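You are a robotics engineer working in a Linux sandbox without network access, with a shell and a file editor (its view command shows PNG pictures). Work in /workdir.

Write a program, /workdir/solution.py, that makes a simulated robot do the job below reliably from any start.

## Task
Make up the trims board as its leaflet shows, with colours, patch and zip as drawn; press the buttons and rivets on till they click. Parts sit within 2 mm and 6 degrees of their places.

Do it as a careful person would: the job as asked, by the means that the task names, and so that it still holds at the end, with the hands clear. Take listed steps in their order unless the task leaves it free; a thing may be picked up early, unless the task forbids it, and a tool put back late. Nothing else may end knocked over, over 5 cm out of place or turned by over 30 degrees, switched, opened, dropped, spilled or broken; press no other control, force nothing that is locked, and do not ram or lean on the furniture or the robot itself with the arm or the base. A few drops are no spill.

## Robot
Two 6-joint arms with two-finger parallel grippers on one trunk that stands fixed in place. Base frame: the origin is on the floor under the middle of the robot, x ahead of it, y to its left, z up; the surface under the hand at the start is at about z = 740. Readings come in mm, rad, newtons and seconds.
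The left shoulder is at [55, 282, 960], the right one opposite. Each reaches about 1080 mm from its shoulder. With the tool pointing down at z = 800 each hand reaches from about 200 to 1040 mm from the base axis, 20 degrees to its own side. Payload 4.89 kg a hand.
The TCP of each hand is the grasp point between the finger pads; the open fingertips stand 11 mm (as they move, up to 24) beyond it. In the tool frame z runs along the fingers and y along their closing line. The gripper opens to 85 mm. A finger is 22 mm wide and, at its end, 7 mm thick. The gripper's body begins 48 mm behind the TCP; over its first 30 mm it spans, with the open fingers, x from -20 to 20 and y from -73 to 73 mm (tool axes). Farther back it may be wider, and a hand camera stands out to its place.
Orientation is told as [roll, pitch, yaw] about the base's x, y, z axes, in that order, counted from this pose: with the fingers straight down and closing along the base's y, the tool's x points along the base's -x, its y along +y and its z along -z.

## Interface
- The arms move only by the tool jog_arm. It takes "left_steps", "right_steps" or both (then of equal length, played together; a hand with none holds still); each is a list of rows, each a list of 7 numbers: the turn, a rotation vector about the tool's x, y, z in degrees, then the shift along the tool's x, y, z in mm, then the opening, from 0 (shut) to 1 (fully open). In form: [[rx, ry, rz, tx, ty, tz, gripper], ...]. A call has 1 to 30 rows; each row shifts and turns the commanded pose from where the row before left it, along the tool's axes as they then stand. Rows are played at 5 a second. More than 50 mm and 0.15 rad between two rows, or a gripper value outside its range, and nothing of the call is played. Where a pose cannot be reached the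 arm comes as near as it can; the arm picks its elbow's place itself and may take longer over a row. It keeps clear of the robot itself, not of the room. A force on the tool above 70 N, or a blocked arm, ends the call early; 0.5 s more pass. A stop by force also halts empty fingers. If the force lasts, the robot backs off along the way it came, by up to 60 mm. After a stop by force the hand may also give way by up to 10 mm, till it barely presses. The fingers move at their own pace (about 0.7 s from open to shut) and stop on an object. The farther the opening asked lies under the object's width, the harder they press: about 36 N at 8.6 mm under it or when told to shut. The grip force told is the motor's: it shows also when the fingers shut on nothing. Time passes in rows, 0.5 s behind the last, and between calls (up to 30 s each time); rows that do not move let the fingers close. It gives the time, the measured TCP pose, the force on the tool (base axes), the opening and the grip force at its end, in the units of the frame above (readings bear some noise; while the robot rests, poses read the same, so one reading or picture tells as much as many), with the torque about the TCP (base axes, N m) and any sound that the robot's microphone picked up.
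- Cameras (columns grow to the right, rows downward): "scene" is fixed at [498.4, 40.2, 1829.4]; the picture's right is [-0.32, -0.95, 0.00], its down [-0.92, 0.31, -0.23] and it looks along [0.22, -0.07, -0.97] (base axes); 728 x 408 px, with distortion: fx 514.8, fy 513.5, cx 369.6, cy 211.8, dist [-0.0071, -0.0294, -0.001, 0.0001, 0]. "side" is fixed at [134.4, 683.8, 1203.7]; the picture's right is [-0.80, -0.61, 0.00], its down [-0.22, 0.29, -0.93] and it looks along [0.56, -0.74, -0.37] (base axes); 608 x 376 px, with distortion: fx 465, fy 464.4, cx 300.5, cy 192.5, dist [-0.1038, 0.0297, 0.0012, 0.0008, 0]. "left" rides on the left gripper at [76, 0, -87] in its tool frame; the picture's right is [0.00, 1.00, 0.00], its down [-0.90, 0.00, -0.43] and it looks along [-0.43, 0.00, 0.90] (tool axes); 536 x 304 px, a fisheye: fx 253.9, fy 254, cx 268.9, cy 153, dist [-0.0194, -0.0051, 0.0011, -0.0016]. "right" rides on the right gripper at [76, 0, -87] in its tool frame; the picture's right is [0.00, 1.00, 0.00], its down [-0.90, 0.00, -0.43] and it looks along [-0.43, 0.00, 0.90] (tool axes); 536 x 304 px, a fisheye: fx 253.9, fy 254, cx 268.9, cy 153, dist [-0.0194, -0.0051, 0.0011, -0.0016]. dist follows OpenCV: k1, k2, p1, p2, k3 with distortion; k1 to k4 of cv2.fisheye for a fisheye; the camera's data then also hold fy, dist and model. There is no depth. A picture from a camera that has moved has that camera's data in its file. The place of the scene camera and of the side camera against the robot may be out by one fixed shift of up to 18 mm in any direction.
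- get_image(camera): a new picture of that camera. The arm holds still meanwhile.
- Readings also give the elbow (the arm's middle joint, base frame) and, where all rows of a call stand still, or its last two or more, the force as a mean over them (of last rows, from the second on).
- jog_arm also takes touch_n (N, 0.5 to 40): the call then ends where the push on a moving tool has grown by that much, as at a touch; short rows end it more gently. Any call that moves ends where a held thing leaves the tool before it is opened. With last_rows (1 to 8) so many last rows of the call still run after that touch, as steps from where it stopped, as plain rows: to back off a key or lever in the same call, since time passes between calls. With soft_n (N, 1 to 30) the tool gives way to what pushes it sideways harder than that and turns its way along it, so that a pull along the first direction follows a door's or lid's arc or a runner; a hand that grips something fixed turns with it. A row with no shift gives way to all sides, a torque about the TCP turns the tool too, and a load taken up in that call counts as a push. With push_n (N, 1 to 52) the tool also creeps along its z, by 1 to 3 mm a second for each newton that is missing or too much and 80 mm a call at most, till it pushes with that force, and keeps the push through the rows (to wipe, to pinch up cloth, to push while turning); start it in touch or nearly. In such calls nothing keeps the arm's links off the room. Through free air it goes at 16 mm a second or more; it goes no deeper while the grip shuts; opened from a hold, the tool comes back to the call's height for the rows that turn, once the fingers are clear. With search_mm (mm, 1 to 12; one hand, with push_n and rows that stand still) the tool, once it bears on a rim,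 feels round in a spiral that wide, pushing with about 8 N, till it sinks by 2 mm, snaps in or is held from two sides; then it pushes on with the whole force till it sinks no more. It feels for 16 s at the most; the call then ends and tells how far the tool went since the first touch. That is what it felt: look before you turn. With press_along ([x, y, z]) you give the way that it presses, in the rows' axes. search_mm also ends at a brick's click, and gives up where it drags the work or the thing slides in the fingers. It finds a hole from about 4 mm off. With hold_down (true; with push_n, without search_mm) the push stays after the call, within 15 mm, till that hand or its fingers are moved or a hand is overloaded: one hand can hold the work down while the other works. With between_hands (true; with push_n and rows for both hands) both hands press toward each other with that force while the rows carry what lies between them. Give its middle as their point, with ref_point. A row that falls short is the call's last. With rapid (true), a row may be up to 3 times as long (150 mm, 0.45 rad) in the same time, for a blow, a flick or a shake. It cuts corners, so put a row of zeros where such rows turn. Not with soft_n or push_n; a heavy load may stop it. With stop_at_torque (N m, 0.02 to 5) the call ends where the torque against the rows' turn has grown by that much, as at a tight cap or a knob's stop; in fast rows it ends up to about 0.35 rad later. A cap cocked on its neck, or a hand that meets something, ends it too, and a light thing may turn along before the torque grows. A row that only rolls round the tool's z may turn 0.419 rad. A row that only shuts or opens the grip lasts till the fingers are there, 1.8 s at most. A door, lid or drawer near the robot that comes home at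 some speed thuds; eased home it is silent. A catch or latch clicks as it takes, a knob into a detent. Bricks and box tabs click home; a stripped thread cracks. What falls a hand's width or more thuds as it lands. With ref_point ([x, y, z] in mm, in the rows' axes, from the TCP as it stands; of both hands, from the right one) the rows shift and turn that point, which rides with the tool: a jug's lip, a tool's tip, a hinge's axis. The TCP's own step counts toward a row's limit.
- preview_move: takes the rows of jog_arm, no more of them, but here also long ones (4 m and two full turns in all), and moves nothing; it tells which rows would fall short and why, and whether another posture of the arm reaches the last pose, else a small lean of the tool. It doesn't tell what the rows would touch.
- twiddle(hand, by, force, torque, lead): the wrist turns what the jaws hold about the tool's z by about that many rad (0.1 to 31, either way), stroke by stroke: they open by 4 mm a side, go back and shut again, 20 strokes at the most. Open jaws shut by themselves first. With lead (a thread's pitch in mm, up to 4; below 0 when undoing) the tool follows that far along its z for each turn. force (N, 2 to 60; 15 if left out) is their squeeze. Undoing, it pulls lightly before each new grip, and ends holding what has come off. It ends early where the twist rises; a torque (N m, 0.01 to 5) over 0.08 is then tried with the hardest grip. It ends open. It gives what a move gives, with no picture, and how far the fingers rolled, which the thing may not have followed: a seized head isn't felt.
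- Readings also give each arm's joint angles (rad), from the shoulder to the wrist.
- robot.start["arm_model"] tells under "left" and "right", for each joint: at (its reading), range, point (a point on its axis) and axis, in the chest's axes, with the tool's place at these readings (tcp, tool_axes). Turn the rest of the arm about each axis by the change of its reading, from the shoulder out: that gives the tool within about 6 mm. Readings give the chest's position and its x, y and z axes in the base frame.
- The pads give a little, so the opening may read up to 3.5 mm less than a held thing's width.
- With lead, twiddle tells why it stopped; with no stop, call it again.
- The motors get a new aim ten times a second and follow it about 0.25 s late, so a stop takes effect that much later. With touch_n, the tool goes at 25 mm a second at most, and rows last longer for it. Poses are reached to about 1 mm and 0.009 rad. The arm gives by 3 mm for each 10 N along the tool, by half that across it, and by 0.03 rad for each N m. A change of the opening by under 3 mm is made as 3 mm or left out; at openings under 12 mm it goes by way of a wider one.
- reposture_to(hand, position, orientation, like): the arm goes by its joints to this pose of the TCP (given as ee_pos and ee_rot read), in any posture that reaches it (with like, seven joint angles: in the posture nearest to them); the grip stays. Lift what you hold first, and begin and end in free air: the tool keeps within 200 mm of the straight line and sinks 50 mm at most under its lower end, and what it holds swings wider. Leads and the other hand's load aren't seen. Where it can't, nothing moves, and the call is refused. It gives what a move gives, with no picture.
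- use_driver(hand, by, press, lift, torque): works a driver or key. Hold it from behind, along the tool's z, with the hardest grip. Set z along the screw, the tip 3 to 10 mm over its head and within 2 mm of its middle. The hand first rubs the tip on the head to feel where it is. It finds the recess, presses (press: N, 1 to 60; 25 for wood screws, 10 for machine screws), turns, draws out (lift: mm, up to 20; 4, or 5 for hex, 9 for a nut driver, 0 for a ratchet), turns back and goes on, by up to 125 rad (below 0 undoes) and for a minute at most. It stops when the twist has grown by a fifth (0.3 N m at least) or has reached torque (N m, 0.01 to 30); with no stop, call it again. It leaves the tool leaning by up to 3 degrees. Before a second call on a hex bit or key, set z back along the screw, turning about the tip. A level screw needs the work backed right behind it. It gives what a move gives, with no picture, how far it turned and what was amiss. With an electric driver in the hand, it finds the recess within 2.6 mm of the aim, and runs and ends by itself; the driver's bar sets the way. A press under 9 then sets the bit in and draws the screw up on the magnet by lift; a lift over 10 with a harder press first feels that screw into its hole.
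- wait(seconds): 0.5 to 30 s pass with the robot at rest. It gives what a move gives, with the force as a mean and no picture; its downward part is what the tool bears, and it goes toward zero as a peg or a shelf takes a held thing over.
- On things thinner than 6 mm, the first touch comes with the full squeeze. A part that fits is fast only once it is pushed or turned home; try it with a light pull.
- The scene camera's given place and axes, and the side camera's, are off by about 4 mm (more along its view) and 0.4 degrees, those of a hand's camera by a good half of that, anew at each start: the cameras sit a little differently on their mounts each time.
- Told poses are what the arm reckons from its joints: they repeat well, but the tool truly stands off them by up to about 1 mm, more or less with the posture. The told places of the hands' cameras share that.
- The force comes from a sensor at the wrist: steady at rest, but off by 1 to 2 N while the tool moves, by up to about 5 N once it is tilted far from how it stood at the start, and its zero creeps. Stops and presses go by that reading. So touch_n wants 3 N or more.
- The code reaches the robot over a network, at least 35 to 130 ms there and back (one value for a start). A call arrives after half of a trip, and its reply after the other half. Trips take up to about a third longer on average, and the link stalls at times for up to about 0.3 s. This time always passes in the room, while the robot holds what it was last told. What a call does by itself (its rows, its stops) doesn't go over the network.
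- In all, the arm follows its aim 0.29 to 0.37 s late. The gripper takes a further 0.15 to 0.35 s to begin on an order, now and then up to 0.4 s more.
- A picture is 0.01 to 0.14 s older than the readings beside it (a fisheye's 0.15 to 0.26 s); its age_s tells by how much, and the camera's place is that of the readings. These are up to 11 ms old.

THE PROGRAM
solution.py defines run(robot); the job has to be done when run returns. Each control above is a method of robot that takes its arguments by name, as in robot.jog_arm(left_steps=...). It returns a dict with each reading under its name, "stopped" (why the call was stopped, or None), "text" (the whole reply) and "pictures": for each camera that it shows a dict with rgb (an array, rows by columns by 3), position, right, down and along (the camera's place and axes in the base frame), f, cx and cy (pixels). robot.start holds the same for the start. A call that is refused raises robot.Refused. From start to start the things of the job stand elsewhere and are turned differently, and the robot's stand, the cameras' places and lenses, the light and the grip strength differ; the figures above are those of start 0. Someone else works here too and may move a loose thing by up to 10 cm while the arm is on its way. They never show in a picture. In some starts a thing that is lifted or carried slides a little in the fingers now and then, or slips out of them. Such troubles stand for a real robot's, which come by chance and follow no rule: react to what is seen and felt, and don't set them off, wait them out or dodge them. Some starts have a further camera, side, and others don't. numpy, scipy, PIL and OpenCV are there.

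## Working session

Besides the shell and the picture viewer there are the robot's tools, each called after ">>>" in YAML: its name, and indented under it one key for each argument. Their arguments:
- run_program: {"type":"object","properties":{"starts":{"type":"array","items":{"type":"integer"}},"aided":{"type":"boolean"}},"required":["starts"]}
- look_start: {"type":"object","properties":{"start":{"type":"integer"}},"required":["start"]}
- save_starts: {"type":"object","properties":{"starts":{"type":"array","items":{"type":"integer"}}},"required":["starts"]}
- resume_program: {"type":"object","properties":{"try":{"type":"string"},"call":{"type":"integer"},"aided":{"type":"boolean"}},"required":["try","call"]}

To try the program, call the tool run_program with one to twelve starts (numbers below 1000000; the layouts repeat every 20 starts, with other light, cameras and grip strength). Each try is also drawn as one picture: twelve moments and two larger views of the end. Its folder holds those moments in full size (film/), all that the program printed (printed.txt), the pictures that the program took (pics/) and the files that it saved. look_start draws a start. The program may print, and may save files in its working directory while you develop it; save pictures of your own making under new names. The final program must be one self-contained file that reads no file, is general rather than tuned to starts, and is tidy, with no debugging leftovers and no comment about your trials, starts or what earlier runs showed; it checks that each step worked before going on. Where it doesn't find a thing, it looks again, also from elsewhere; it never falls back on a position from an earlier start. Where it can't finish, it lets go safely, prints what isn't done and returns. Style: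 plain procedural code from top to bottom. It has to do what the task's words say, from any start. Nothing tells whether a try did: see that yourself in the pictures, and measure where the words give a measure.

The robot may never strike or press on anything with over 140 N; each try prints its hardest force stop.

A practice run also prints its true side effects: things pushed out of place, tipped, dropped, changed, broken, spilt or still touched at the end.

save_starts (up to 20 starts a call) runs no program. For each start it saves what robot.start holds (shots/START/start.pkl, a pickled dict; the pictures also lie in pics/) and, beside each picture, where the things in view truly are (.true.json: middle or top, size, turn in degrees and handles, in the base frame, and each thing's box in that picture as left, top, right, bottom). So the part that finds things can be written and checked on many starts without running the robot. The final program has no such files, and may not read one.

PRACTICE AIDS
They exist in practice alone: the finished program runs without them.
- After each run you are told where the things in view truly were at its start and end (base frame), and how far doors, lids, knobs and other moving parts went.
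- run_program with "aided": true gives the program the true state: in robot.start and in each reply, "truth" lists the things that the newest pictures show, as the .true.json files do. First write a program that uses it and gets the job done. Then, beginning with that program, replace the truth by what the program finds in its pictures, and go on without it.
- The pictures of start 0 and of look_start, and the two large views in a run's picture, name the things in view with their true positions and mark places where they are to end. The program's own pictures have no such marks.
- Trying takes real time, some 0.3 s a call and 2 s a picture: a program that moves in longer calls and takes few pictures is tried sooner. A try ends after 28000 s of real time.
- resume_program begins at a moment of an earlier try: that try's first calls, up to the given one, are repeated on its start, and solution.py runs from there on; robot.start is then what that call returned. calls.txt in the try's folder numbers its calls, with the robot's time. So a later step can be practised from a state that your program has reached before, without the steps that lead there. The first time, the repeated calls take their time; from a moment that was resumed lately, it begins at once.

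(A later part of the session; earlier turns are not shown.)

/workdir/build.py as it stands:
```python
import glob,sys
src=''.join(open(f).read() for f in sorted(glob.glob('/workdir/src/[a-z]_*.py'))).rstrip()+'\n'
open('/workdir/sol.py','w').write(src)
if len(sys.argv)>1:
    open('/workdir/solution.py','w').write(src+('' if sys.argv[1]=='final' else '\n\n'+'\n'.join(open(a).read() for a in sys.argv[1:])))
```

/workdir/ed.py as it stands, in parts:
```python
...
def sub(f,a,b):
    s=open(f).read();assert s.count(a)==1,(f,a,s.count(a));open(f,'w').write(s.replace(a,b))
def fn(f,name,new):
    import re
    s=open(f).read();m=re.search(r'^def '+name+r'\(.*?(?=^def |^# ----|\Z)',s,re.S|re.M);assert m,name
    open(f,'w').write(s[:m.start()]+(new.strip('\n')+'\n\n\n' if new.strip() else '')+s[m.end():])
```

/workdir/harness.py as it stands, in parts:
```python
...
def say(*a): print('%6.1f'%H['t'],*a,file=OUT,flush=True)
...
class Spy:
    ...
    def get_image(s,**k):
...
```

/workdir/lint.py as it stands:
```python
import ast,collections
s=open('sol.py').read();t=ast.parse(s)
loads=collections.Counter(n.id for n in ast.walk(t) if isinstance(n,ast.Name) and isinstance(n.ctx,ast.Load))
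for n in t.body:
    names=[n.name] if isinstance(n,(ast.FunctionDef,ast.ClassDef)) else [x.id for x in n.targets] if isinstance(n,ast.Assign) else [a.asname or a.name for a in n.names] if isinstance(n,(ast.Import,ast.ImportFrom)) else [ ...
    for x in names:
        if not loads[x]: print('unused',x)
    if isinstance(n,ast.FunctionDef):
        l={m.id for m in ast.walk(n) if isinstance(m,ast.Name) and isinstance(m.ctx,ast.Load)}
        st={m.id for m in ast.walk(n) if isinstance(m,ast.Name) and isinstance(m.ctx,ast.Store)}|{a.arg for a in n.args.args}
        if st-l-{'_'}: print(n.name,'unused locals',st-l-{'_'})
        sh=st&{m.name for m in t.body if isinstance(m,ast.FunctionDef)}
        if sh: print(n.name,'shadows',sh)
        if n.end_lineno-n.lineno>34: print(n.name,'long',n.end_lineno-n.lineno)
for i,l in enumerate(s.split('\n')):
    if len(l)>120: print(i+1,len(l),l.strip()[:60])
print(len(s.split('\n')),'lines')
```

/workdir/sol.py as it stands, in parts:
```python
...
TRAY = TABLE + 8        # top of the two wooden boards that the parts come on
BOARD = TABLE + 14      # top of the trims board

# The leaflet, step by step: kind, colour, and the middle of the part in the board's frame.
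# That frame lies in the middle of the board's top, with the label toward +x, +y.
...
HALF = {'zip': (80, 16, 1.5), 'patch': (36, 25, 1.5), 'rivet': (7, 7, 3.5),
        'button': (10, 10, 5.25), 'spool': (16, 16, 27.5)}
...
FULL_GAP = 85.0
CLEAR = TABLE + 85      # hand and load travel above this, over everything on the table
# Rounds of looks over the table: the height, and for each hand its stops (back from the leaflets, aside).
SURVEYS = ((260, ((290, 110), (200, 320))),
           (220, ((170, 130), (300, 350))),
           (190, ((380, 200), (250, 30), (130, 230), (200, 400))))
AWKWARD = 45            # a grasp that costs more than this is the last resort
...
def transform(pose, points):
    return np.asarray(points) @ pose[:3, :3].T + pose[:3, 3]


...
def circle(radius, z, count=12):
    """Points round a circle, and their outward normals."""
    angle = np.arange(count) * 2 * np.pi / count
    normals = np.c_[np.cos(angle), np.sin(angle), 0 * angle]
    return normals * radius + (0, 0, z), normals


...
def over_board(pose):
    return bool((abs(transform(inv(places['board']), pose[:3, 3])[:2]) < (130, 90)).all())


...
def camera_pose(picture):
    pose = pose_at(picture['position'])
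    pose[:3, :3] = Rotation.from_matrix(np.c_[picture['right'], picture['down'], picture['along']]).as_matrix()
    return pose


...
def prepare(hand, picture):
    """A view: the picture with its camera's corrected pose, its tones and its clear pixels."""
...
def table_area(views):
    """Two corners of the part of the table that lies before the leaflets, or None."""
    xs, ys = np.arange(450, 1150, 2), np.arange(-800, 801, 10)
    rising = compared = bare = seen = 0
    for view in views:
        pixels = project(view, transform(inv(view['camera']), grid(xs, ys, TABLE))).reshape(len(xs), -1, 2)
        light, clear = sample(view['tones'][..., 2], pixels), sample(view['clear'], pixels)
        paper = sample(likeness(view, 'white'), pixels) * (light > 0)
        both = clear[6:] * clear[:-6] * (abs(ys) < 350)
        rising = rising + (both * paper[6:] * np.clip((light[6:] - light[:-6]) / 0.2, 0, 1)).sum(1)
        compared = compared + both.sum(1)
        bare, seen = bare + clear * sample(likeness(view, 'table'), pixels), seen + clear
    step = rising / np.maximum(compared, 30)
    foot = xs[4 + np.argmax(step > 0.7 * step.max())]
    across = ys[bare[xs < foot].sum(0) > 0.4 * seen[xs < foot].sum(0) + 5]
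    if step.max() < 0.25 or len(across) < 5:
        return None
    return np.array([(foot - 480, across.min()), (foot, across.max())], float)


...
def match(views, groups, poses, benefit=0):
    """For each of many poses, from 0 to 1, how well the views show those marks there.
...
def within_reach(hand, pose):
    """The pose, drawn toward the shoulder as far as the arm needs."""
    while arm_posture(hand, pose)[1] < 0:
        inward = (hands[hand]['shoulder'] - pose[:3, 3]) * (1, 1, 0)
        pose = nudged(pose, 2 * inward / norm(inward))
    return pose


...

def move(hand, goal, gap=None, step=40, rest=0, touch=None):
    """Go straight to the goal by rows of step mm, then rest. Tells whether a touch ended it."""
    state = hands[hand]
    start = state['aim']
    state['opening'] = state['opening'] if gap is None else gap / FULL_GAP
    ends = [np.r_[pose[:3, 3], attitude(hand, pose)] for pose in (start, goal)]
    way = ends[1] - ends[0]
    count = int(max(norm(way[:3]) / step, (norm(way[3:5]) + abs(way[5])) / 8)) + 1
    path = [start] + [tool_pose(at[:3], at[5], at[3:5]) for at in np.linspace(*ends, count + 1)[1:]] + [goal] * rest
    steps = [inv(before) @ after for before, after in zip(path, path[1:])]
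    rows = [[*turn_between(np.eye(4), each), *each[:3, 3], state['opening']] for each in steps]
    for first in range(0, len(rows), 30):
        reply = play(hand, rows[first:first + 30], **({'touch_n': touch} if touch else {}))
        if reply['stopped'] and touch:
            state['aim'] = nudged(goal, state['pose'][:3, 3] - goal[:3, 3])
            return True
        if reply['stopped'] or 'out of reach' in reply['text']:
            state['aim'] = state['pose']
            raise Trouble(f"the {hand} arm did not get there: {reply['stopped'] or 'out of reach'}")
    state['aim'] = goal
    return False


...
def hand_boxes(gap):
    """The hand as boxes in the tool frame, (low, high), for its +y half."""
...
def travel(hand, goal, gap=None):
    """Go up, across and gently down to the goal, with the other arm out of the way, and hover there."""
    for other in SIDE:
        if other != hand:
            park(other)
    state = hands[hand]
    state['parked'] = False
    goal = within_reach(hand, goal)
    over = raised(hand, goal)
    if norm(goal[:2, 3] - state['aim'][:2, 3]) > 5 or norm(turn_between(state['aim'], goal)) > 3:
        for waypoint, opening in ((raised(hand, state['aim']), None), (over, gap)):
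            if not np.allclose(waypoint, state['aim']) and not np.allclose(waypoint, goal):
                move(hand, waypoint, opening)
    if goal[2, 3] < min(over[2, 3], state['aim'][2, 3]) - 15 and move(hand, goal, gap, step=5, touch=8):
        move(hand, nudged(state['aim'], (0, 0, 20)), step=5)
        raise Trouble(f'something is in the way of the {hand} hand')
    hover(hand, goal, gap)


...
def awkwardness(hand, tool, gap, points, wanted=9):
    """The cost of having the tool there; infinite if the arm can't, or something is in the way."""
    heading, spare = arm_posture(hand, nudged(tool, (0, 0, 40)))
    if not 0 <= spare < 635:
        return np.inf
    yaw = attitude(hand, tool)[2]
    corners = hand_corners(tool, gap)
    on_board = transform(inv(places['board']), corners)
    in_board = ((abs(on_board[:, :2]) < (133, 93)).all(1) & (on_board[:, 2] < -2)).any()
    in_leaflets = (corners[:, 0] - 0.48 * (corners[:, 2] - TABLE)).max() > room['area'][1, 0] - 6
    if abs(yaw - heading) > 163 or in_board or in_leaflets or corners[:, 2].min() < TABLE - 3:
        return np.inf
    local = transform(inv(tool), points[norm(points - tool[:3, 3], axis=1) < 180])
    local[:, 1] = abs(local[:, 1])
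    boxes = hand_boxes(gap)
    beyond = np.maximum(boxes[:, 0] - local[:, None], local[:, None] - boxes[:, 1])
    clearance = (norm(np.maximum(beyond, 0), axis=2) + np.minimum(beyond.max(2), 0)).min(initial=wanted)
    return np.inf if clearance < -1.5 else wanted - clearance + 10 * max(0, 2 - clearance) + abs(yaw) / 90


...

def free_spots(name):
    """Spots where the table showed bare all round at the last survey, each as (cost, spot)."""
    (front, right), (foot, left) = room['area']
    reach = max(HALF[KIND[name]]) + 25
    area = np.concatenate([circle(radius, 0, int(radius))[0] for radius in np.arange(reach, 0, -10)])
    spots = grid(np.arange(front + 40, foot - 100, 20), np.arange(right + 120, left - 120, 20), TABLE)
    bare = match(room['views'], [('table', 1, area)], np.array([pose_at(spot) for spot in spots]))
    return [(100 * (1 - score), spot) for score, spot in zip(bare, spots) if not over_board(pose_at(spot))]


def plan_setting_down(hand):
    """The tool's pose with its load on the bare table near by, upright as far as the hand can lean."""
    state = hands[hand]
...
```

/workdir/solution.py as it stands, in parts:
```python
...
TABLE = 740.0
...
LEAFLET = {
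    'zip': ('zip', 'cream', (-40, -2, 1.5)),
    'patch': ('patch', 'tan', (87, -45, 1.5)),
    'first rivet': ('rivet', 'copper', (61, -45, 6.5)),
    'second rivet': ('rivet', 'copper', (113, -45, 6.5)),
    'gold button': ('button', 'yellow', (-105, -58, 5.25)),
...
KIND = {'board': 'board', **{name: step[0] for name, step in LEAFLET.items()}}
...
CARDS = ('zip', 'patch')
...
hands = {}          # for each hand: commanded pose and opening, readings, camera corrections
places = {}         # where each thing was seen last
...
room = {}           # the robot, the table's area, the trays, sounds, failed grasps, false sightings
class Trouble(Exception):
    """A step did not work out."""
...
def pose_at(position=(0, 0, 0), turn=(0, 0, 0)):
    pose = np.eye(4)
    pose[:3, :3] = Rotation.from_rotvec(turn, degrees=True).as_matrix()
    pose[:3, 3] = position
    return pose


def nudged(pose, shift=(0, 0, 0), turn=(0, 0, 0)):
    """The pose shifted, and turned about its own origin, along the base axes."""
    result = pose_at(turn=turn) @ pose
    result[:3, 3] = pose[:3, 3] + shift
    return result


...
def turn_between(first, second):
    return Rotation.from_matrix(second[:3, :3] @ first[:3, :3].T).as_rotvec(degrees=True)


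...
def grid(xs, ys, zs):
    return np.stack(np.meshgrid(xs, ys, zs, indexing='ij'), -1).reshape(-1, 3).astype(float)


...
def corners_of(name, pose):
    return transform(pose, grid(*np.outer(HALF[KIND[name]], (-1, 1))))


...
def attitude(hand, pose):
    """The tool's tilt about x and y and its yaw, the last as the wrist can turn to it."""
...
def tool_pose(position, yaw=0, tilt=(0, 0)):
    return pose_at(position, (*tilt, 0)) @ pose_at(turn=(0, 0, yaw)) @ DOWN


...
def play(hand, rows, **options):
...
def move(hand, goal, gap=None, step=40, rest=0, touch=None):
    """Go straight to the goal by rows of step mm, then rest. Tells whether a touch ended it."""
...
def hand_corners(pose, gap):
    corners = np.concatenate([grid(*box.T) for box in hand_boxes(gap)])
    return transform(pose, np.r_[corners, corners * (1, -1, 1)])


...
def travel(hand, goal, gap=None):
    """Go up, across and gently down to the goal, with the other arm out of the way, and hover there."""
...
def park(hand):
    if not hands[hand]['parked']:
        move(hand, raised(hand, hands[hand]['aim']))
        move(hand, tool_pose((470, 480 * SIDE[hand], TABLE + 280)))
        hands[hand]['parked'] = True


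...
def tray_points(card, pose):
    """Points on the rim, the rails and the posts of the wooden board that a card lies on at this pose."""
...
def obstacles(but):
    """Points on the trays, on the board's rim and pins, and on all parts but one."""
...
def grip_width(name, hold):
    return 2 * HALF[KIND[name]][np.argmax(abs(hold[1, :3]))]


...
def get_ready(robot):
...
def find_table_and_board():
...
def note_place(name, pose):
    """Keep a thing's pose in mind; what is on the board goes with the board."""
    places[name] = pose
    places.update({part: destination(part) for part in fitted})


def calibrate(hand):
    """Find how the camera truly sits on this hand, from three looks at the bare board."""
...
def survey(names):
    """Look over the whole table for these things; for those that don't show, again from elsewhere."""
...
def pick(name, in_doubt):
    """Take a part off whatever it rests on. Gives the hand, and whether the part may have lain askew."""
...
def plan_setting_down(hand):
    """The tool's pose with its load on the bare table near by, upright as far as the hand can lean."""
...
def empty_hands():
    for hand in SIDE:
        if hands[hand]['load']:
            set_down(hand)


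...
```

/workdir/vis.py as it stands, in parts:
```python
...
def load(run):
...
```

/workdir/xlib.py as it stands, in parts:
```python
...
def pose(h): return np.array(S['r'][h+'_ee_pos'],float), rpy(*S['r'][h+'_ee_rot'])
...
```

>>> resume_program:
  try: "037_start407"
  call: 290
  aided: true

```text
start 407: the program ran to its end; ended at 523 s after 3 calls; force stops 0; side effects: tr thread0 on the floor; picture: runs/038_start407/film.png
truly, at the start (base frame, mm): trims board middle [708.0, -64.0, 761.0], turned -13.0 degrees; sample spool middle [865.0, -492.0, 755.0], turned 4.0 degrees; sample spool middle [871.0, -369.0, 775.0], turned -176.0 degrees; sample spool middle [760.0, -218.0, 755.0], turned 166.0 degrees; waist patch middle [778.0, 138.0, 758.0], turned -94.0 degrees; zip card middle [785.0, -350.0, 761.0], turned -90.0 degrees; tack button middle [875.0, 156.0, 761.0], turned -94.0 degrees; tack button middle [882.0, 256.0, 761.0], turned -94.0 degrees; tack button middle [871.0, 106.0, 761.0], turned -94.0 degrees; tack button middle [878.0, 206.0, 761.0], turned -94.0 degrees; patch rivet middle [787.0, 262.0, 759.0], turned -94.0 degrees; patch rivet middle [784.0, 217.0, 759.0], turned -94.0 degrees; button board middle [821.0, 185.0, 749.0], turned -94.0 degrees; spool board middle [830.0, -350.0, 750.0], turned -90.0 degrees
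truly, at the end (base frame, mm): trims board middle [708.0, -65.0, 761.0], turned -13.0 degrees; sample spool middle [719.0, -601.0, 569.0], turned -41.0 degrees; sample spool middle [871.0, -369.0, 775.0], turned -176.0 degrees; sample spool middle [760.0, -218.0, 755.0], turned 166.0 degrees; waist patch middle [783.0, -127.0, 755.0], turned -13.0 degrees; zip card middle [668.0, -58.0, 758.0], turned -13.0 degrees; tack button middle [593.0, -98.0, 759.0], turned 113.0 degrees; tack button middle [633.0, -107.0, 759.0], turned 107.0 degrees; tack button middle [674.0, -116.0, 759.0], turned 113.0 degrees; tack button middle [715.0, -126.0, 759.0], turned -137.0 degrees; patch rivet middle [808.0, -134.0, 761.0], turned -107.0 degrees; patch rivet middle [757.0, -122.0, 761.0], turned -136.0 degrees; spool board middle [830.0, -350.0, 750.0], turned -90.0 degrees; trims board leaflet middle [1048.0, -319.0, 873.0], turned -92.0 degrees
['t: 522.7', 'right_ee_pos: [660.8, -440.0, 868.6]', 'right_ee_rot: [0.388, 1.044, -1.536]', 'right_wrist_force: [0.0, 0.4, 1.5]', 'right_finger_gap: 27.5', 'right_grip_force: 0.2', "right joints allow a turn about the tool's z of: [2.094, -3.84]", 'stopped in row 30 (right hand): the held thing left the tool; the commanded pose is now the measured one']
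None [([719.0, -542.0, 756.0], 90), ([871.0, -369.0, 775.0], 0), ([760.0, -218.0, 755.0], 90)]
None [([715.0, -554.0, 755.0], 100), ([871.0, -369.0, 775.0], 0), ([760.0, -218.0, 755.0], 90)]
None [([718.0, -585.0, 677.0], 133), ([871.0, -369.0, 775.0], 0), ([760.0, -218.0, 755.0], 90)]
```

```bash
cd /workdir && cp final_034.py solution.py
```

```text
(no output)
```

```bash
cd /workdir && cat > h_roll.py <<'E'
# measure how far a spool goes when let go from several heights and tilts
def real_run(robot):
    get_ready(robot);find_table_and_board()
    calibrate('right');survey(LEAFLET)
    room['trays']=[tray_points(c,places[c]) for c in CARDS]
    (front,right),(foot,left)=room['area'];say('area',room['area'].ravel())
    rng=np.random.default_rng(int(foot));names=['white spool','green spool','yellow spool'][::-1]
    pts=obstacles(None)
    cand=grid(np.arange(front+20,foot,10),np.arange(-330,-20,10),0)
    sc=[min(norm(pts[:,:2]-c[:2],axis=1).min(),c[0]-front+40) for c in cand];mid=cand[np.argmax(sc)];say('mid',mid,max(sc))
    def spools(): return [t for t in robot.r.get_image(camera='scene')['truth'] if t['name']=='sample spool']
    for i in range(27):
        if not names: break
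        name=H['name']=names[0];h=(85,25,50)[i%3]
        try:
            hand,askew=pick(name,False);st=hands[hand];hold=st['load'][1]
            a=st['aim'];b=plan_setting_down(hand) if askew else a
            f=rng.uniform(0,1);q=attitude(hand,a)*(1-f)+attitude(hand,b)*f
            tool=tool_pose((0,0,0),q[2],q[:2]);tool=nudged(tool,mid-(tool@hold)[:3,3])
            low=np.r_[hand_corners(tool,20),corners_of(name,tool@hold)][:,2].min()
            travel(hand,nudged(tool,(0,0,TABLE+h-low)));p=st['pose']@hold
            st['load']=None;move(hand,st['aim'],gap=60,rest=8);move(hand,nudged(st['aim'],(0,0,60)));park(hand)
            others=[places[n][:2,3] for n in places if KIND[n]=='spool' and n!=name]
            T=[t for t in spools() if all(norm(t['centre'][:2]-o)>15 for o in others) and t['centre'][2]>700]
            tilt=np.degrees(np.arccos(abs(p[2,2])))
            if not T: say('DROP h',h,'tilt %.0f'%tilt,'LOST');names.pop(0);continue
            c=T[0]['centre'];say('DROP h',h,'tilt %.0f'%tilt,'dist %.0f'%norm(c[:2]-p[:2,3]),(c[:2]-p[:2,3]).round(),'end tilt',T[0]['tilt'])
            if c[0]<front+5: say('beyond area',c);room['area'][0,0]=c[0]-40
            note_place(name,pose_at(c,(0,-90*(T[0]['tilt']%180>20),0)))
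        except Trouble as e:
            empty_hands();survey([name])
            if name not in places: names.pop(0)
E
python3 build.py harness.py h_roll.py && python3 -m py_compile solution.py && echo ok
```

```text
ok
```

>>> run_program:
  starts: [507,512,517,501]
  aided: true

```text
start 507: the program ran to its end; ended at 164 s after 74 calls; force stops 0; side effects: tr thread2 is still touched; picture: runs/039_start507/film.png
truly, at the start (base frame, mm): trims board middle [708.0, -64.0, 761.0], turned -13.0 degrees; sample spool middle [865.0, -492.0, 755.0], turned 4.0 degrees; sample spool middle [871.0, -369.0, 775.0], turned -176.0 degrees; sample spool middle [760.0, -218.0, 755.0], turned 166.0 degrees; waist patch middle [778.0, 138.0, 758.0], turned -94.0 degrees; zip card middle [785.0, -350.0, 761.0], turned -90.0 degrees; tack button middle [875.0, 156.0, 761.0], turned -94.0 degrees; tack button middle [882.0, 256.0, 761.0], turned -94.0 degrees; tack button middle [871.0, 106.0, 761.0], turned -94.0 degrees; tack button middle [878.0, 206.0, 761.0], turned -94.0 degrees; patch rivet middle [787.0, 262.0, 759.0], turned -94.0 degrees; patch rivet middle [784.0, 217.0, 759.0], turned -94.0 degrees; spool board middle [830.0, -350.0, 750.0], turned -90.0 degrees; trims board leaflet middle [1048.0, -319.0, 873.0], turned -92.0 degrees; button board middle [821.0, 185.0, 749.0], turned -94.0 degrees
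truly, at the end (base frame, mm): trims board middle [708.0, -64.0, 761.0], turned -13.0 degrees; sample spool middle [594.0, -297.0, 767.0], turned 68.0 degrees; sample spool middle [871.0, -369.0, 775.0], turned -176.0 degrees; sample spool middle [584.0, -279.0, 823.0], turned -150.0 degrees; waist patch middle [778.0, 138.0, 758.0], turned -94.0 degrees; zip card middle [785.0, -350.0, 761.0], turned -90.0 degrees; tack button middle [875.0, 156.0, 761.0], turned -94.0 degrees; tack button middle [882.0, 256.0, 761.0], turned -94.0 degrees; tack button middle [871.0, 106.0, 761.0], turned -94.0 degrees; tack button middle [878.0, 206.0, 761.0], turned -94.0 degrees; patch rivet middle [787.0, 262.0, 759.0], turned -94.0 degrees; patch rivet middle [784.0, 217.0, 759.0], turned -94.0 degrees; spool board middle [830.0, -350.0, 750.0], turned -90.0 degrees
CRASH

start 512: the program ran to its end; ended at 967 s after 499 calls; force stops 0; side effects: none; picture: runs/039_start512/film.png
truly, at the start (base frame, mm): trims board middle [806.0, -17.0, 761.0], turned 87.0 degrees; sample spool middle [921.0, -430.0, 755.0], turned 6.0 degrees; sample spool middle [861.0, -214.0, 775.0], turned -84.0 degrees; sample spool middle [726.0, -296.0, 775.0], turned 83.0 degrees; waist patch middle [722.0, 221.0, 758.0], turned -101.0 degrees; zip card middle [773.0, -289.0, 761.0], turned -84.0 degrees; tack button middle [820.0, 227.0, 761.0], turned -101.0 degrees; tack button middle [840.0, 325.0, 761.0], turned -101.0 degrees; tack button middle [810.0, 178.0, 761.0], turned -101.0 degrees; tack button middle [830.0, 276.0, 761.0], turned -101.0 degrees; patch rivet middle [747.0, 343.0, 759.0], turned -101.0 degrees; patch rivet middle [738.0, 299.0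, 759.0], turned -101.0 degrees; button board middle [771.0, 262.0, 749.0], turned -101.0 degrees
truly, at the end (base frame, mm): trims board middle [806.0, -17.0, 761.0], turned 87.0 degrees; sample spool middle [578.0, -29.0, 767.0], turned 67.0 degrees; sample spool middle [861.0, -214.0, 775.0], turned -84.0 degrees; sample spool middle [726.0, -296.0, 775.0], turned 83.0 degrees; waist patch middle [722.0, 221.0, 758.0], turned -101.0 degrees; zip card middle [773.0, -289.0, 761.0], turned -84.0 degrees; tack button middle [820.0, 227.0, 761.0], turned -101.0 degrees; tack button middle [840.0, 325.0, 761.0], turned -101.0 degrees; tack button middle [810.0, 178.0, 761.0], turned -101.0 degrees; tack button middle [830.0, 276.0, 761.0], turned -101.0 degrees; patch rivet middle [747.0, 343.0, 759.0], turned -101.0 degrees; patch rivet middle [738.0, 299.0, 759.0], turned -101.0 degrees

start 517: the program ran to its end; ended at 864 s after 457 calls; force stops 0; side effects: tr thread1 is still touched; picture: runs/039_start517/film.png
truly, at the start (base frame, mm): trims board middle [803.0, 32.0, 761.0], turned -166.0 degrees; sample spool middle [879.0, -396.0, 755.0], turned 165.0 degrees; sample spool middle [949.0, -112.0, 755.0], turned -4.0 degrees; sample spool middle [898.0, -223.0, 775.0], turned 131.0 degrees; waist patch middle [778.0, 254.0, 758.0], turned -100.0 degrees; zip card middle [800.0, -237.0, 761.0], turned -99.0 degrees; tack button middle [876.0, 263.0, 761.0], turned -100.0 degrees; tack button middle [893.0, 361.0, 761.0], turned -100.0 degrees; tack button middle [868.0, 213.0, 761.0], turned -100.0 degrees; tack button middle [884.0, 312.0, 761.0], turned -100.0 degrees; patch rivet middle [799.0, 377.0, 759.0],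 turned -100.0 degrees; patch rivet middle [792.0, 333.0, 759.0], turned -100.0 degrees; button board middle [826.0, 296.0, 749.0], turned -100.0 degrees
truly, at the end (base frame, mm): trims board middle [803.0, 32.0, 761.0], turned -166.0 degrees; sample spool middle [621.0, -189.0, 767.0], turned 143.0 degrees; sample spool middle [623.0, -191.0, 818.0], turned -85.0 degrees; sample spool middle [593.0, -355.0, 755.0], turned 171.0 degrees; waist patch middle [778.0, 254.0, 758.0], turned -100.0 degrees; zip card middle [800.0, -237.0, 761.0], turned -99.0 degrees; tack button middle [876.0, 263.0, 761.0], turned -100.0 degrees; tack button middle [893.0, 361.0, 761.0], turned -100.0 degrees; tack button middle [868.0, 213.0, 761.0], turned -100.0 degrees; tack button middle [884.0, 312.0, 761.0], turned -100.0 degrees; patch rivet middle [799.0, 377.0, 759.0], turned -100.0 degrees; patch rivet middle [792.0, 333.0, 759.0], turned -100.0 degrees; spool board middle [844.0, -244.0, 750.0], turned -99.0 degrees
CRASH

start 501: the program ran to its end; ended at 558 s after 297 calls; force stops 0; side effects: tr thread2 is still touched; picture: runs/039_start501/film.png
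truly, at the start (base frame, mm): trims board middle [800.0, -133.0, 761.0], turned 152.0 degrees; sample spool middle [899.0, -493.0, 775.0], turned 139.0 degrees; sample spool middle [941.0, -368.0, 775.0], turned 141.0 degrees; sample spool middle [782.0, -450.0, 775.0], turned 46.0 degrees; waist patch middle [831.0, 107.0, 758.0], turned -91.0 degrees; zip card middle [832.0, -412.0, 761.0], turned -88.0 degrees; tack button middle [926.0, 130.0, 761.0], turned -91.0 degrees; tack button middle [928.0, 230.0, 761.0], turned -91.0 degrees; tack button middle [925.0, 80.0, 761.0], turned -91.0 degrees; tack button middle [927.0, 180.0, 761.0], turned -91.0 degrees; patch rivet middle [833.0, 232.0, 759.0], turned -91.0 degrees; patch rivet middle [832.0, 187.0, 759.0], turned -91.0 degrees; button board middle [872.0, 156.0, 749.0], turned -91.0 degrees
truly, at the end (base frame, mm): trims board middle [800.0, -133.0, 761.0], turned 152.0 degrees; sample spool middle [630.0, -332.0, 767.0], turned 155.0 degrees; sample spool middle [941.0, -368.0, 775.0], turned 141.0 degrees; sample spool middle [630.0, -331.0, 823.0], turned 46.0 degrees; waist patch middle [831.0, 107.0, 758.0], turned -91.0 degrees; zip card middle [832.0, -412.0, 761.0], turned -88.0 degrees; tack button middle [926.0, 130.0, 761.0], turned -91.0 degrees; tack button middle [928.0, 230.0, 761.0], turned -91.0 degrees; tack button middle [925.0, 80.0, 761.0], turned -91.0 degrees; tack button middle [927.0, 180.0, 761.0], turned -91.0 degrees; patch rivet middle [833.0, 232.0, 759.0], turned -91.0 degrees; patch rivet middle [832.0, 187.0, 759.0], turned -91.0 degrees; spool board middle [877.0, -411.0, 750.0], turned -88.0 degrees
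CRASH
```

```bash
cd /workdir && cp final_034.py solution.py; for d in runs/039_*; do echo == $d; grep -E "area|mid|TROUBLE|Error|LOST" $d/dev.txt | cut -c1-140 | head -8; done; for h in 25 50 85; do echo h $h; grep -h "DROP h $h" runs/039_*/dev.txt | awk '{print $6":"$8}' | sort -n | tr '\n' ' '; echo; done
```

```text
== runs/039_start501
  38.1 area [ 530. -590. 1010.  340.]
  38.1 mid [ 630. -330.    0.] 140.0
 445.6 TROUBLE move the right hand lost its part pic 36
 537.0 DROP h 25 tilt 1 LOST
IndexError: list index out of range
== runs/039_start507
  37.4 area [ 474. -540.  954.  390.]
  37.4 mid [ 584. -280.    0.] 144.6529631012702
  98.2 beyond area [453.0, -165.0, 755.0]
 136.9 DROP h 25 tilt 17 LOST
IndexError: list index out of range
== runs/039_start512
  37.8 area [ 478. -490.  958.  440.]
  37.8 mid [578. -30.   0.] 137.4050644773485
== runs/039_start517
  38.1 area [ 532. -450. 1012.  490.]
  38.1 mid [ 622. -190.    0.] 127.57136974254301
 395.8 TROUBLE move the right hand lost its part pic 30
 541.6 TROUBLE move the right hand lost its part pic 42
 668.4 TROUBLE move the right hand lost its part pic 56
 810.1 DROP h 50 tilt 0 LOST
 837.6 DROP h 85 tilt 0 LOST
IndexError: list index out of range
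h 25
0:0 0:1 0:14 0:3 0:46 0:7 1: 1:3 9:65 13:71 17: 22:29 23:56 41:38 44:17 51:38 62:38 68:29 69:39 82:4 
h 50
0: 0:0 0:0 0:0 0:1 0:70 0:74 1:60 3:56 16:64 18:87 25:89 30:58 32:66 44:30 45:40 60:92 82:5 87:65 
h 85
0: 0:0 0:0 0:20 0:4 7:84 9:106 19:68 24:103 31:70 38:48 51:125 51:130 57:134 57:42 58:43 61:146 77:174 78:105 78:28 86:60 88:32 
```

```bash
cd /workdir && cat > t50.py <<'E'
import pickle,glob,json,cv2,numpy as np
import sol as S
ims=[]
for k in range(20):
    s=pickle.load(open(f'shots/{k}/start.pkl','rb'))
    class R: start=s
    S.get_ready(R)
    area=S.table_area([S.prepare(h,s['pictures'][h]) for h in S.SIDE])
    p=s['pictures']['scene'];C=S.camera_pose(p)
    xs,ys=np.arange(1100,100,-4),np.arange(640,-640,-4)
    P=S.transform(S.inv(C),S.grid(xs,ys,740))
    px=cv2.projectPoints(P,np.zeros(3),np.zeros(3),np.array([[p['f'],0,p['cx']],[0,p.get('fy',p['f']),p['cy']],[0,0,1]]),np.array(p.get('dist',[0]*5),float))[0].reshape(len(xs),len(ys),2).astype(np.float32)
    im=cv2.remap(p['rgb'][...,::-1].copy(),px[...,0],px[...,1],cv2.INTER_LINEAR)
    if area is not None:
        foot=area[1,0]
        for x,c in((foot,(0,255,0)),(foot-480,(0,255,255)),(foot-595,(0,0,255))):
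            r=int((1100-x)/4)
            for c0 in range(0,320,40): cv2.line(im,(c0,r),(c0+10,r),c,1)
    cv2.putText(im,f'{k} {None if area is None else area[1,0]}',(3,14),0,.45,(255,255,255),1);ims.append(im)
cv2.imwrite('v/edges.png',np.vstack([np.hstack(ims[i:i+5]) for i in range(0,20,5)]))
E
python3 t50.py; grep -h "nearby moved" runs/0[12]*/dev.txt | awk '$4>25' | wc -l; for f in runs/01[1-9]*/dev.txt runs/02[0-4]*/dev.txt; do if ! grep -q "LET GO" $f; then grep -H -B2 -E "nearby moved (2[5-9]|[3-9][0-9]|1[0-9][0-9])\." $f | cut -c1-130; fi; done | head -30
```

```text
33
runs/020_start11/dev.txt- 113.9   set down zip [ 435.9 -320.4  741.5]
runs/020_start11/dev.txt- 120.2    new place zip card [403.0, -370.0, 743.0] -123.0 177
runs/020_start11/dev.txt: 124.5   nearby moved 60.8 pic 18 true-est [ 0.5  1.1 -2.9] z 743.0 tilt 177 zz -0.99
runs/020_start2/dev.txt- 103.0   set down zip [ 496.5 -200.4  741.5]
runs/020_start2/dev.txt- 108.9    new place zip card [483.0, -253.0, 743.0] 75.0 177
runs/020_start2/dev.txt: 113.0   nearby moved 54.6 pic 18 true-est [ 0.6  0.2 -2.8] z 743.0 tilt 177 zz -1.00
--
runs/020_start2/dev.txt- 166.5   set down zip [ 456.2 -279.2  741.5]
runs/020_start2/dev.txt- 172.6    new place zip card [431.0, -329.0, 744.0] 63.0 0
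runs/020_start2/dev.txt: 176.7   nearby moved 55.9 pic 25 true-est [ 1.  -0.4  2.5] z 744.0 tilt 0 zz 1.00
runs/020_start5/dev.txt- 116.4   set down zip [ 645.4 -290.4  741.5]
runs/020_start5/dev.txt- 122.3    new place zip card [634.0, -338.0, 743.0] 74.0 177
runs/020_start5/dev.txt: 126.5   nearby moved 50.0 pic 18 true-est [ 1.6  0.7 -1.9] z 743.0 tilt 177 zz -1.00
--
runs/020_start5/dev.txt- 183.9   set down zip [ 606.7 -370.7  741.5]
runs/020_start5/dev.txt- 190.0    new place zip card [590.0, -411.0, 744.0] 65.0 0
runs/020_start5/dev.txt: 194.1   nearby moved 44.0 pic 25 true-est [0.8 0.  2.5] z 744.0 tilt 0 zz 1.00
runs/023_start45/dev.txt- 470.2 == yellow spool
runs/023_start45/dev.txt- 483.3    new place sample spool [858.0, -293.0, 775.0] -93.0 0
runs/023_start45/dev.txt: 483.3   nearby moved 52.2 pic 61 true-est [-1.   0.9 -0.5] z 775.0 tilt 0 zz 1.00
```

View /workdir/v/edges.png

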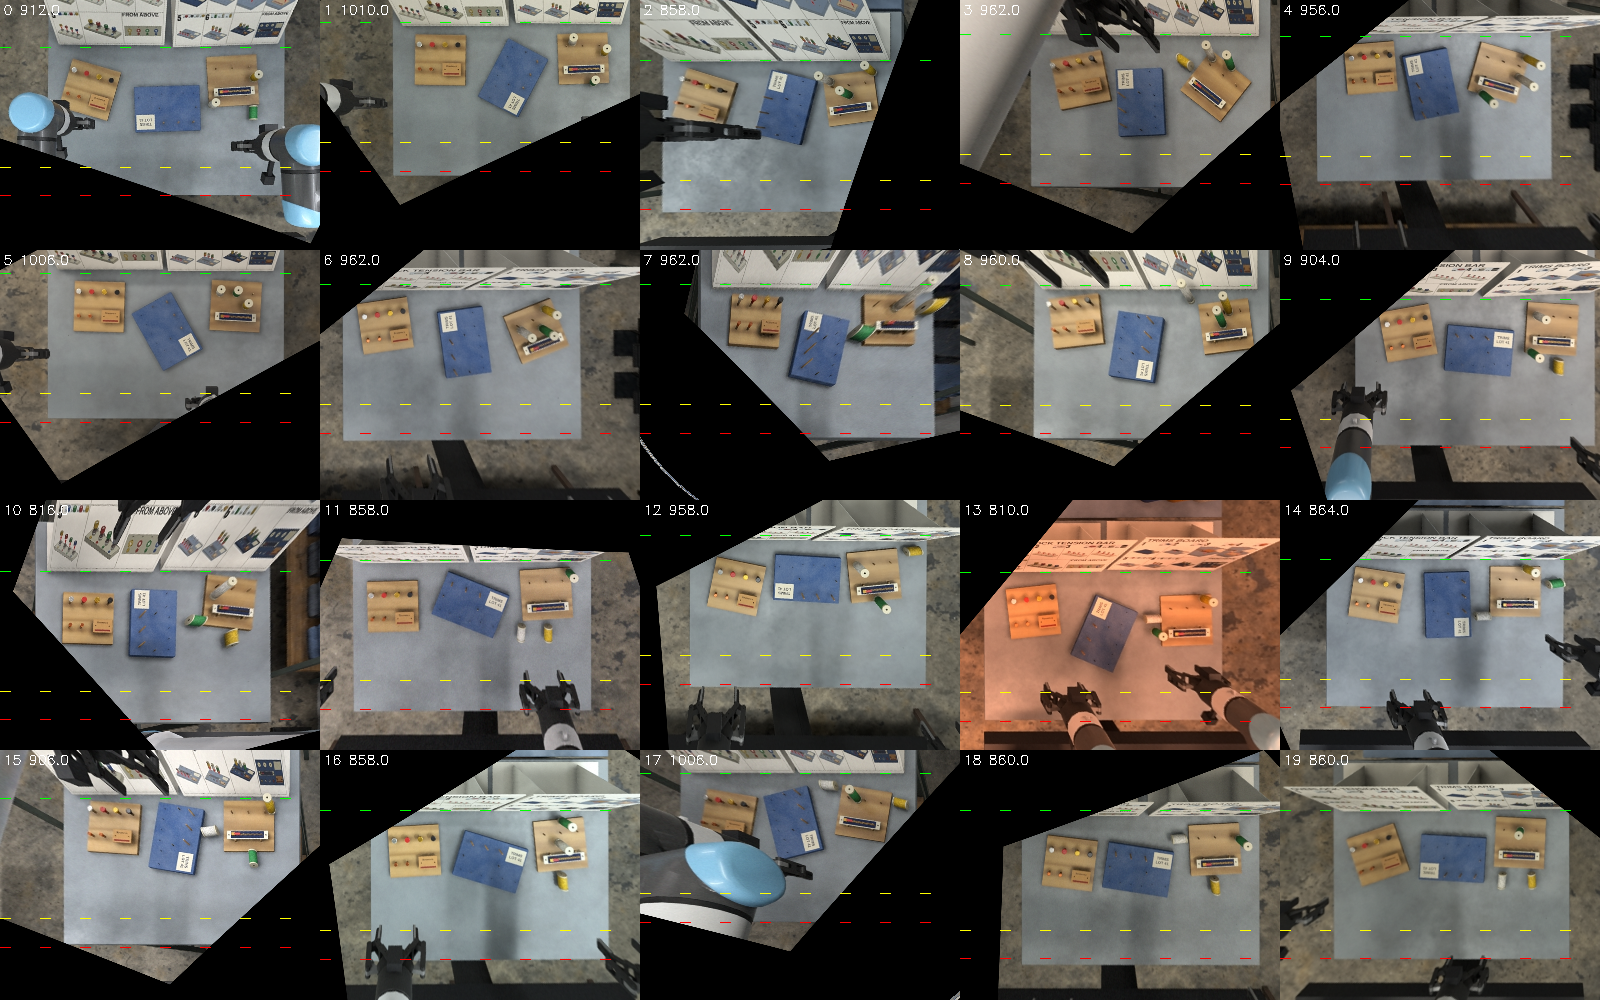

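```bash
cd /workdir && cat ed.py && cat > e60.py <<'E'
from ed import *
sub(A,"BOARD = TABLE + 14      # top of the trims board\n","BOARD = TABLE + 14      # top of the trims board\nDEPTH = 585             # of the table, from the leaflets to just short of its front edge\n")
sub(B,"(foot - 480, across.min())","(foot - DEPTH, across.min())")
sub(A,"(190, ((380, 200), (250, 30), (130, 230), (200, 400))))","(190, ((480, 250), (380, 170), (250, 30), (130, 230), (200, 400))))")
sub(A,"# Rounds of looks","ROLL = 200              # how far a part that falls from there may roll\n# Rounds of looks")

sub(C,'''def move(hand, goal, gap=None, step=40, rest=0, touch=None):''','''def path_between(hand, start, goal, step):
    """Poses on the straight way from start to goal, step mm and 8 degrees apart at the most."""
    ends = [np.r_[pose[:3, 3], attitude(hand, pose)] for pose in (start, goal)]
    way = ends[1] - ends[0]
    count = int(max(norm(way[:3]) / step, (norm(way[3:5]) + abs(way[5])) / 8)) + 1
    return [start] + [tool_pose(at[:3], at[5], at[3:5]) for at in np.linspace(*ends, count + 1)[1:]]


def move(hand, goal, gap=None, step=40, rest=0, touch=None):''')
sub(C,'''    start = state['aim']
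    state['opening'] = state['opening'] if gap is None else gap / FULL_GAP
    ends = [np.r_[pose[:3, 3], attitude(hand, pose)] for pose in (start, goal)]
    way = ends[1] - ends[0]
    count = int(max(norm(way[:3]) / step, (norm(way[3:5]) + abs(way[5])) / 8)) + 1
    path = [start] + [tool_pose(at[:3], at[5], at[3:5]) for at in np.linspace(*ends, count + 1)[1:]] + [goal] * rest
''','''    state['opening'] = state['opening'] if gap is None else gap / FULL_GAP
    path = path_between(hand, state['aim'], goal, step) + [goal] * rest
''')
fn(C,'raised','''
def clearance(pose, boxes, points, wanted):
    """How far the points are from some boxes and their mirror images in y, up to the distance wanted."""
    local = transform(inv(pose), points[norm(points - pose[:3, 3], axis=1) < 180])
    local[:, 1] = abs(local[:, 1])
    beyond = np.maximum(boxes[:, 0] - local[:, None], local[:, None] - boxes[:, 1])
    return (norm(np.maximum(beyond, 0), axis=2) + np.minimum(beyond.max(2), 0)).min(initial=wanted)


def in_leaflets(points):
    return (points[:, 0] - 0.48 * (points[:, 2] - TABLE)).max() > room['area'][1, 0] - 6


def raised(hand, pose, level=CLEAR):
    """The pose lifted until the hand and its load are above this level."""
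    points = hand_corners(pose, 20)
    if hands[hand]['load']:
        name, hold = hands[hand]['load']
        points = np.r_[points, corners_of(name, pose @ hold)]
    return within_reach(hand, nudged(pose, (0, 0, max(0, level - points[:, 2].min()))))


def travelling_level(hand, goal):
    """How high the hand goes to the goal. A spool rolls far if it falls, so it goes as low as the way is free."""
    state = hands[hand]
    name, hold = state['load'] or (None, None)
    if KIND.get(name) != 'spool' or set(LEAFLET) - {name, *places}:
        return CLEAR
    points, body = obstacles(name), np.outer((-1, 1), HALF['spool'])[None]

    def is_free(tool):
        nearest = min(clearance(tool, hand_boxes(state['gap']), points, 15), clearance(tool @ hold, body, points, 15))
        corners = hand_corners(tool, state['gap'])
        return nearest == 15 and corners[:, 2].min() > BOARD + 15 and not in_leaflets(corners)

    for level in np.arange(BOARD + 20, CLEAR - 5, 10):
        if all(map(is_free, path_between(hand, raised(hand, state['aim'], level), raised(hand, goal, level), 10))):
            return level
    return CLEAR
''')
sub(C,'''    over = raised(hand, goal)
''','''    level = travelling_level(hand, goal)
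    over = raised(hand, goal, level)
''')
sub(C,"((raised(hand, state['aim']), None), (over, gap))","((raised(hand, state['aim'], level), None), (over, gap))")
sub(C,'''    in_leaflets = (corners[:, 0] - 0.48 * (corners[:, 2] - TABLE)).max() > room['area'][1, 0] - 6
    if abs(yaw - heading) > 163 or in_board or in_leaflets or corners[:, 2].min() < TABLE - 3:
        return np.inf
    local = transform(inv(tool), points[norm(points - tool[:3, 3], axis=1) < 180])
    local[:, 1] = abs(local[:, 1])
    boxes = hand_boxes(gap)
    beyond = np.maximum(boxes[:, 0] - local[:, None], local[:, None] - boxes[:, 1])
    clearance = (norm(np.maximum(beyond, 0), axis=2) + np.minimum(beyond.max(2), 0)).min(initial=wanted)
    return np.inf if clearance < -1.5 else wanted - clearance + 10 * max(0, 2 - clearance) + abs(yaw) / 90
''','''    if abs(yaw - heading) > 163 or in_board or in_leaflets(corners) or corners[:, 2].min() < TABLE - 3:
        return np.inf
    free = clearance(tool, hand_boxes(gap), points, wanted)
    return np.inf if free < -1.5 else wanted - free + 10 * max(0, 2 - free) + abs(yaw) / 90
''')
fn(D,'free_spots','''
def free_spots(name):
    """Spots away from the edges where the table showed bare at the last survey, each as (cost, spot)."""
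    (front, right), (foot, left) = room['area']
    reach = max(HALF[KIND[name]]) + 25
    area = np.concatenate([circle(radius, 0, int(radius))[0] for radius in np.arange(reach, 0, -10)])
    spots = grid(np.arange(front + 145, foot - 100, 20), np.arange(right + 120, left - 120, 20), TABLE)
    bare = match(room['views'], [('table', 1, area)], np.array([pose_at(spot) for spot in spots]))
    to_edge = np.min([spots[:, 0] - front, spots[:, 1] - right, left - spots[:, 1]], axis=0)
    costs = 100 * (1 - bare) + np.maximum(ROLL - to_edge, 0) / 8
    return [(cost, spot) for cost, spot in zip(costs, spots) if not over_board(pose_at(spot))]
''')
E
python3 e60.py && python3 build.py && python3 lint.py; diff <(cat src_034/[a-z]_*.py) <(cat src/[a-z]_*.py) | grep -c '^[<>]'; ls runs/039_*/log.pkl; cat h_reach.py
```

```text
A,B,C,D='src/a_head.py','src/b_vision.py','src/c_motion.py','src/d_task.py'
def sub(f,a,b):
    s=open(f).read();assert s.count(a)==1,(f,a,s.count(a));open(f,'w').write(s.replace(a,b))
def fn(f,name,new):
    import re
    s=open(f).read();m=re.search(r'^def '+name+r'\(.*?(?=^def |^# ----|\Z)',s,re.S|re.M);assert m,name
    open(f,'w').write(s[:m.start()]+(new.strip('\n')+'\n\n\n' if new.strip() else '')+s[m.end():])
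measure long 35
unused run
1620 lines
81
runs/039_start501/log.pkl
runs/039_start507/log.pkl
runs/039_start512/log.pkl
runs/039_start517/log.pkl
import pickle
def run(robot):
    get_ready(robot);rng=np.random.default_rng(1);out=[]
    for h in SIDE: hands[h]['parked']=False;park(h)
    for hand in SIDE:
        hands[hand]['parked']=False;hover(hand,tool_pose((650,250*SIDE[hand],900)))
        for i in range(450):
            lean=rng.choice([0,0,-38,-25,32,65,72]);pos=(rng.uniform(330,680),rng.uniform(-120,480)*SIDE[hand],rng.choice([763,790,850,900]))
            T=pose_at(pos,(0,0,rng.uniform(0,360)))@inv(pose_at((0,0,0),(0,-lean,0))@DOWN)
            hd,sp=arm_posture(hand,T)
            if abs(attitude(hand,T)[2]-hd)>163 or sp<0: continue
            start=hands[hand]['aim'];ends=[np.r_[p[:3,3],attitude(hand,p)] for p in (start,T)]
            path=[start]+[tool_pose(at[:3],at[5],at[3:5]) for at in np.linspace(*ends,13)[1:]]
            rows=[[*turn_between(np.eye(4),e),*e[:3,3],.5] for e in (inv(a)@b for a,b in zip(path,path[1:]))]
            try: t=robot.preview_move(**{hand+'_steps':np.array(rows).tolist()})['text']
            except robot.Refused as e: t='REFUSED '+str(e)
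            out.append((hand,lean,T,hands[hand]['shoulder'],t))
        park(hand)
    pickle.dump(out,open('reach.pkl','wb'))
```

```bash
cd /workdir && cat > h_low.py <<'E'
# practice: zip and spools only; the stub lets spools go on their way, or leaves parts by the front edge
import collections
COUNT=collections.Counter();_travel=travel;_fit=fit
def fit(name,*a,**k):
    if KIND[name] in('zip','spool'): _fit(name,*a,**k)
def check_all(): pass
def edge(p):
    (f,r),(_,l)=room['area'];return min(p[0]-f,p[1]-r,l-p[1])
def travel(hand,goal,gap=None):
    st=hands[hand]
    if not st['load'] or KIND[st['load'][0]]!='spool' or norm(goal[:2,3]-st['aim'][:2,3])<6: return _travel(hand,goal,gap)
    name,hold=st['load'];rng=np.random.default_rng(int(abs(st['pose'][0,3])*100+H['t']*10));goal=within_reach(hand,goal)
    t0=time.process_time();level=travelling_level(hand,goal)
    say('  carry',H['stack'][-1],'level',level-TABLE,(st['aim']@hold)[:2,3].round(),(goal@hold)[:2,3].round(),'edge %.0f %.0f'%(edge((st['aim']@hold)[:,3]),edge((goal@hold)[:,3])),'cpu %.2f'%(time.process_time()-t0))
    if COUNT[name]>=2 or rng.random()<.4: return _travel(hand,goal,gap)
    COUNT[name]+=1;a,b=raised(hand,st['aim'],level),raised(hand,goal,level);move(hand,a)
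    path=path_between(hand,a,b,40)+[b]*3;k=max(0,rng.integers(0,len(path)-3)-2)
    rows=[[*turn_between(np.eye(4),e),*e[:3,3],st['opening'] if i<k else min(1,(grip_width(name,hold)+25)/85)] for i,e in enumerate(inv(p)@q for p,q in zip(path,path[1:]))]
    st['load']=None;st['opening']=rows[-1][-1]
    for i in range(0,len(rows),30): play(hand,rows[i:i+30])
    st['aim']=b;p=(path[min(k+2,len(path)-1)]@hold)[:3,3]
    say('  LET GO',p.round(),'edge %.0f'%edge(p));raise Trouble('practice')
_print=print
def print(*a,**k):
    if k or not str(a[0]).startswith(('Looking again: practice','Not done')): _print(*a,**k)
    elif str(a[0]).startswith('Not done') and ('spool' in a[0] or 'zip' in a[0]): _print(*a)
E
python3 build.py harness.py h_low.py && python3 -m py_compile solution.py && echo ok
```

```text
ok
```

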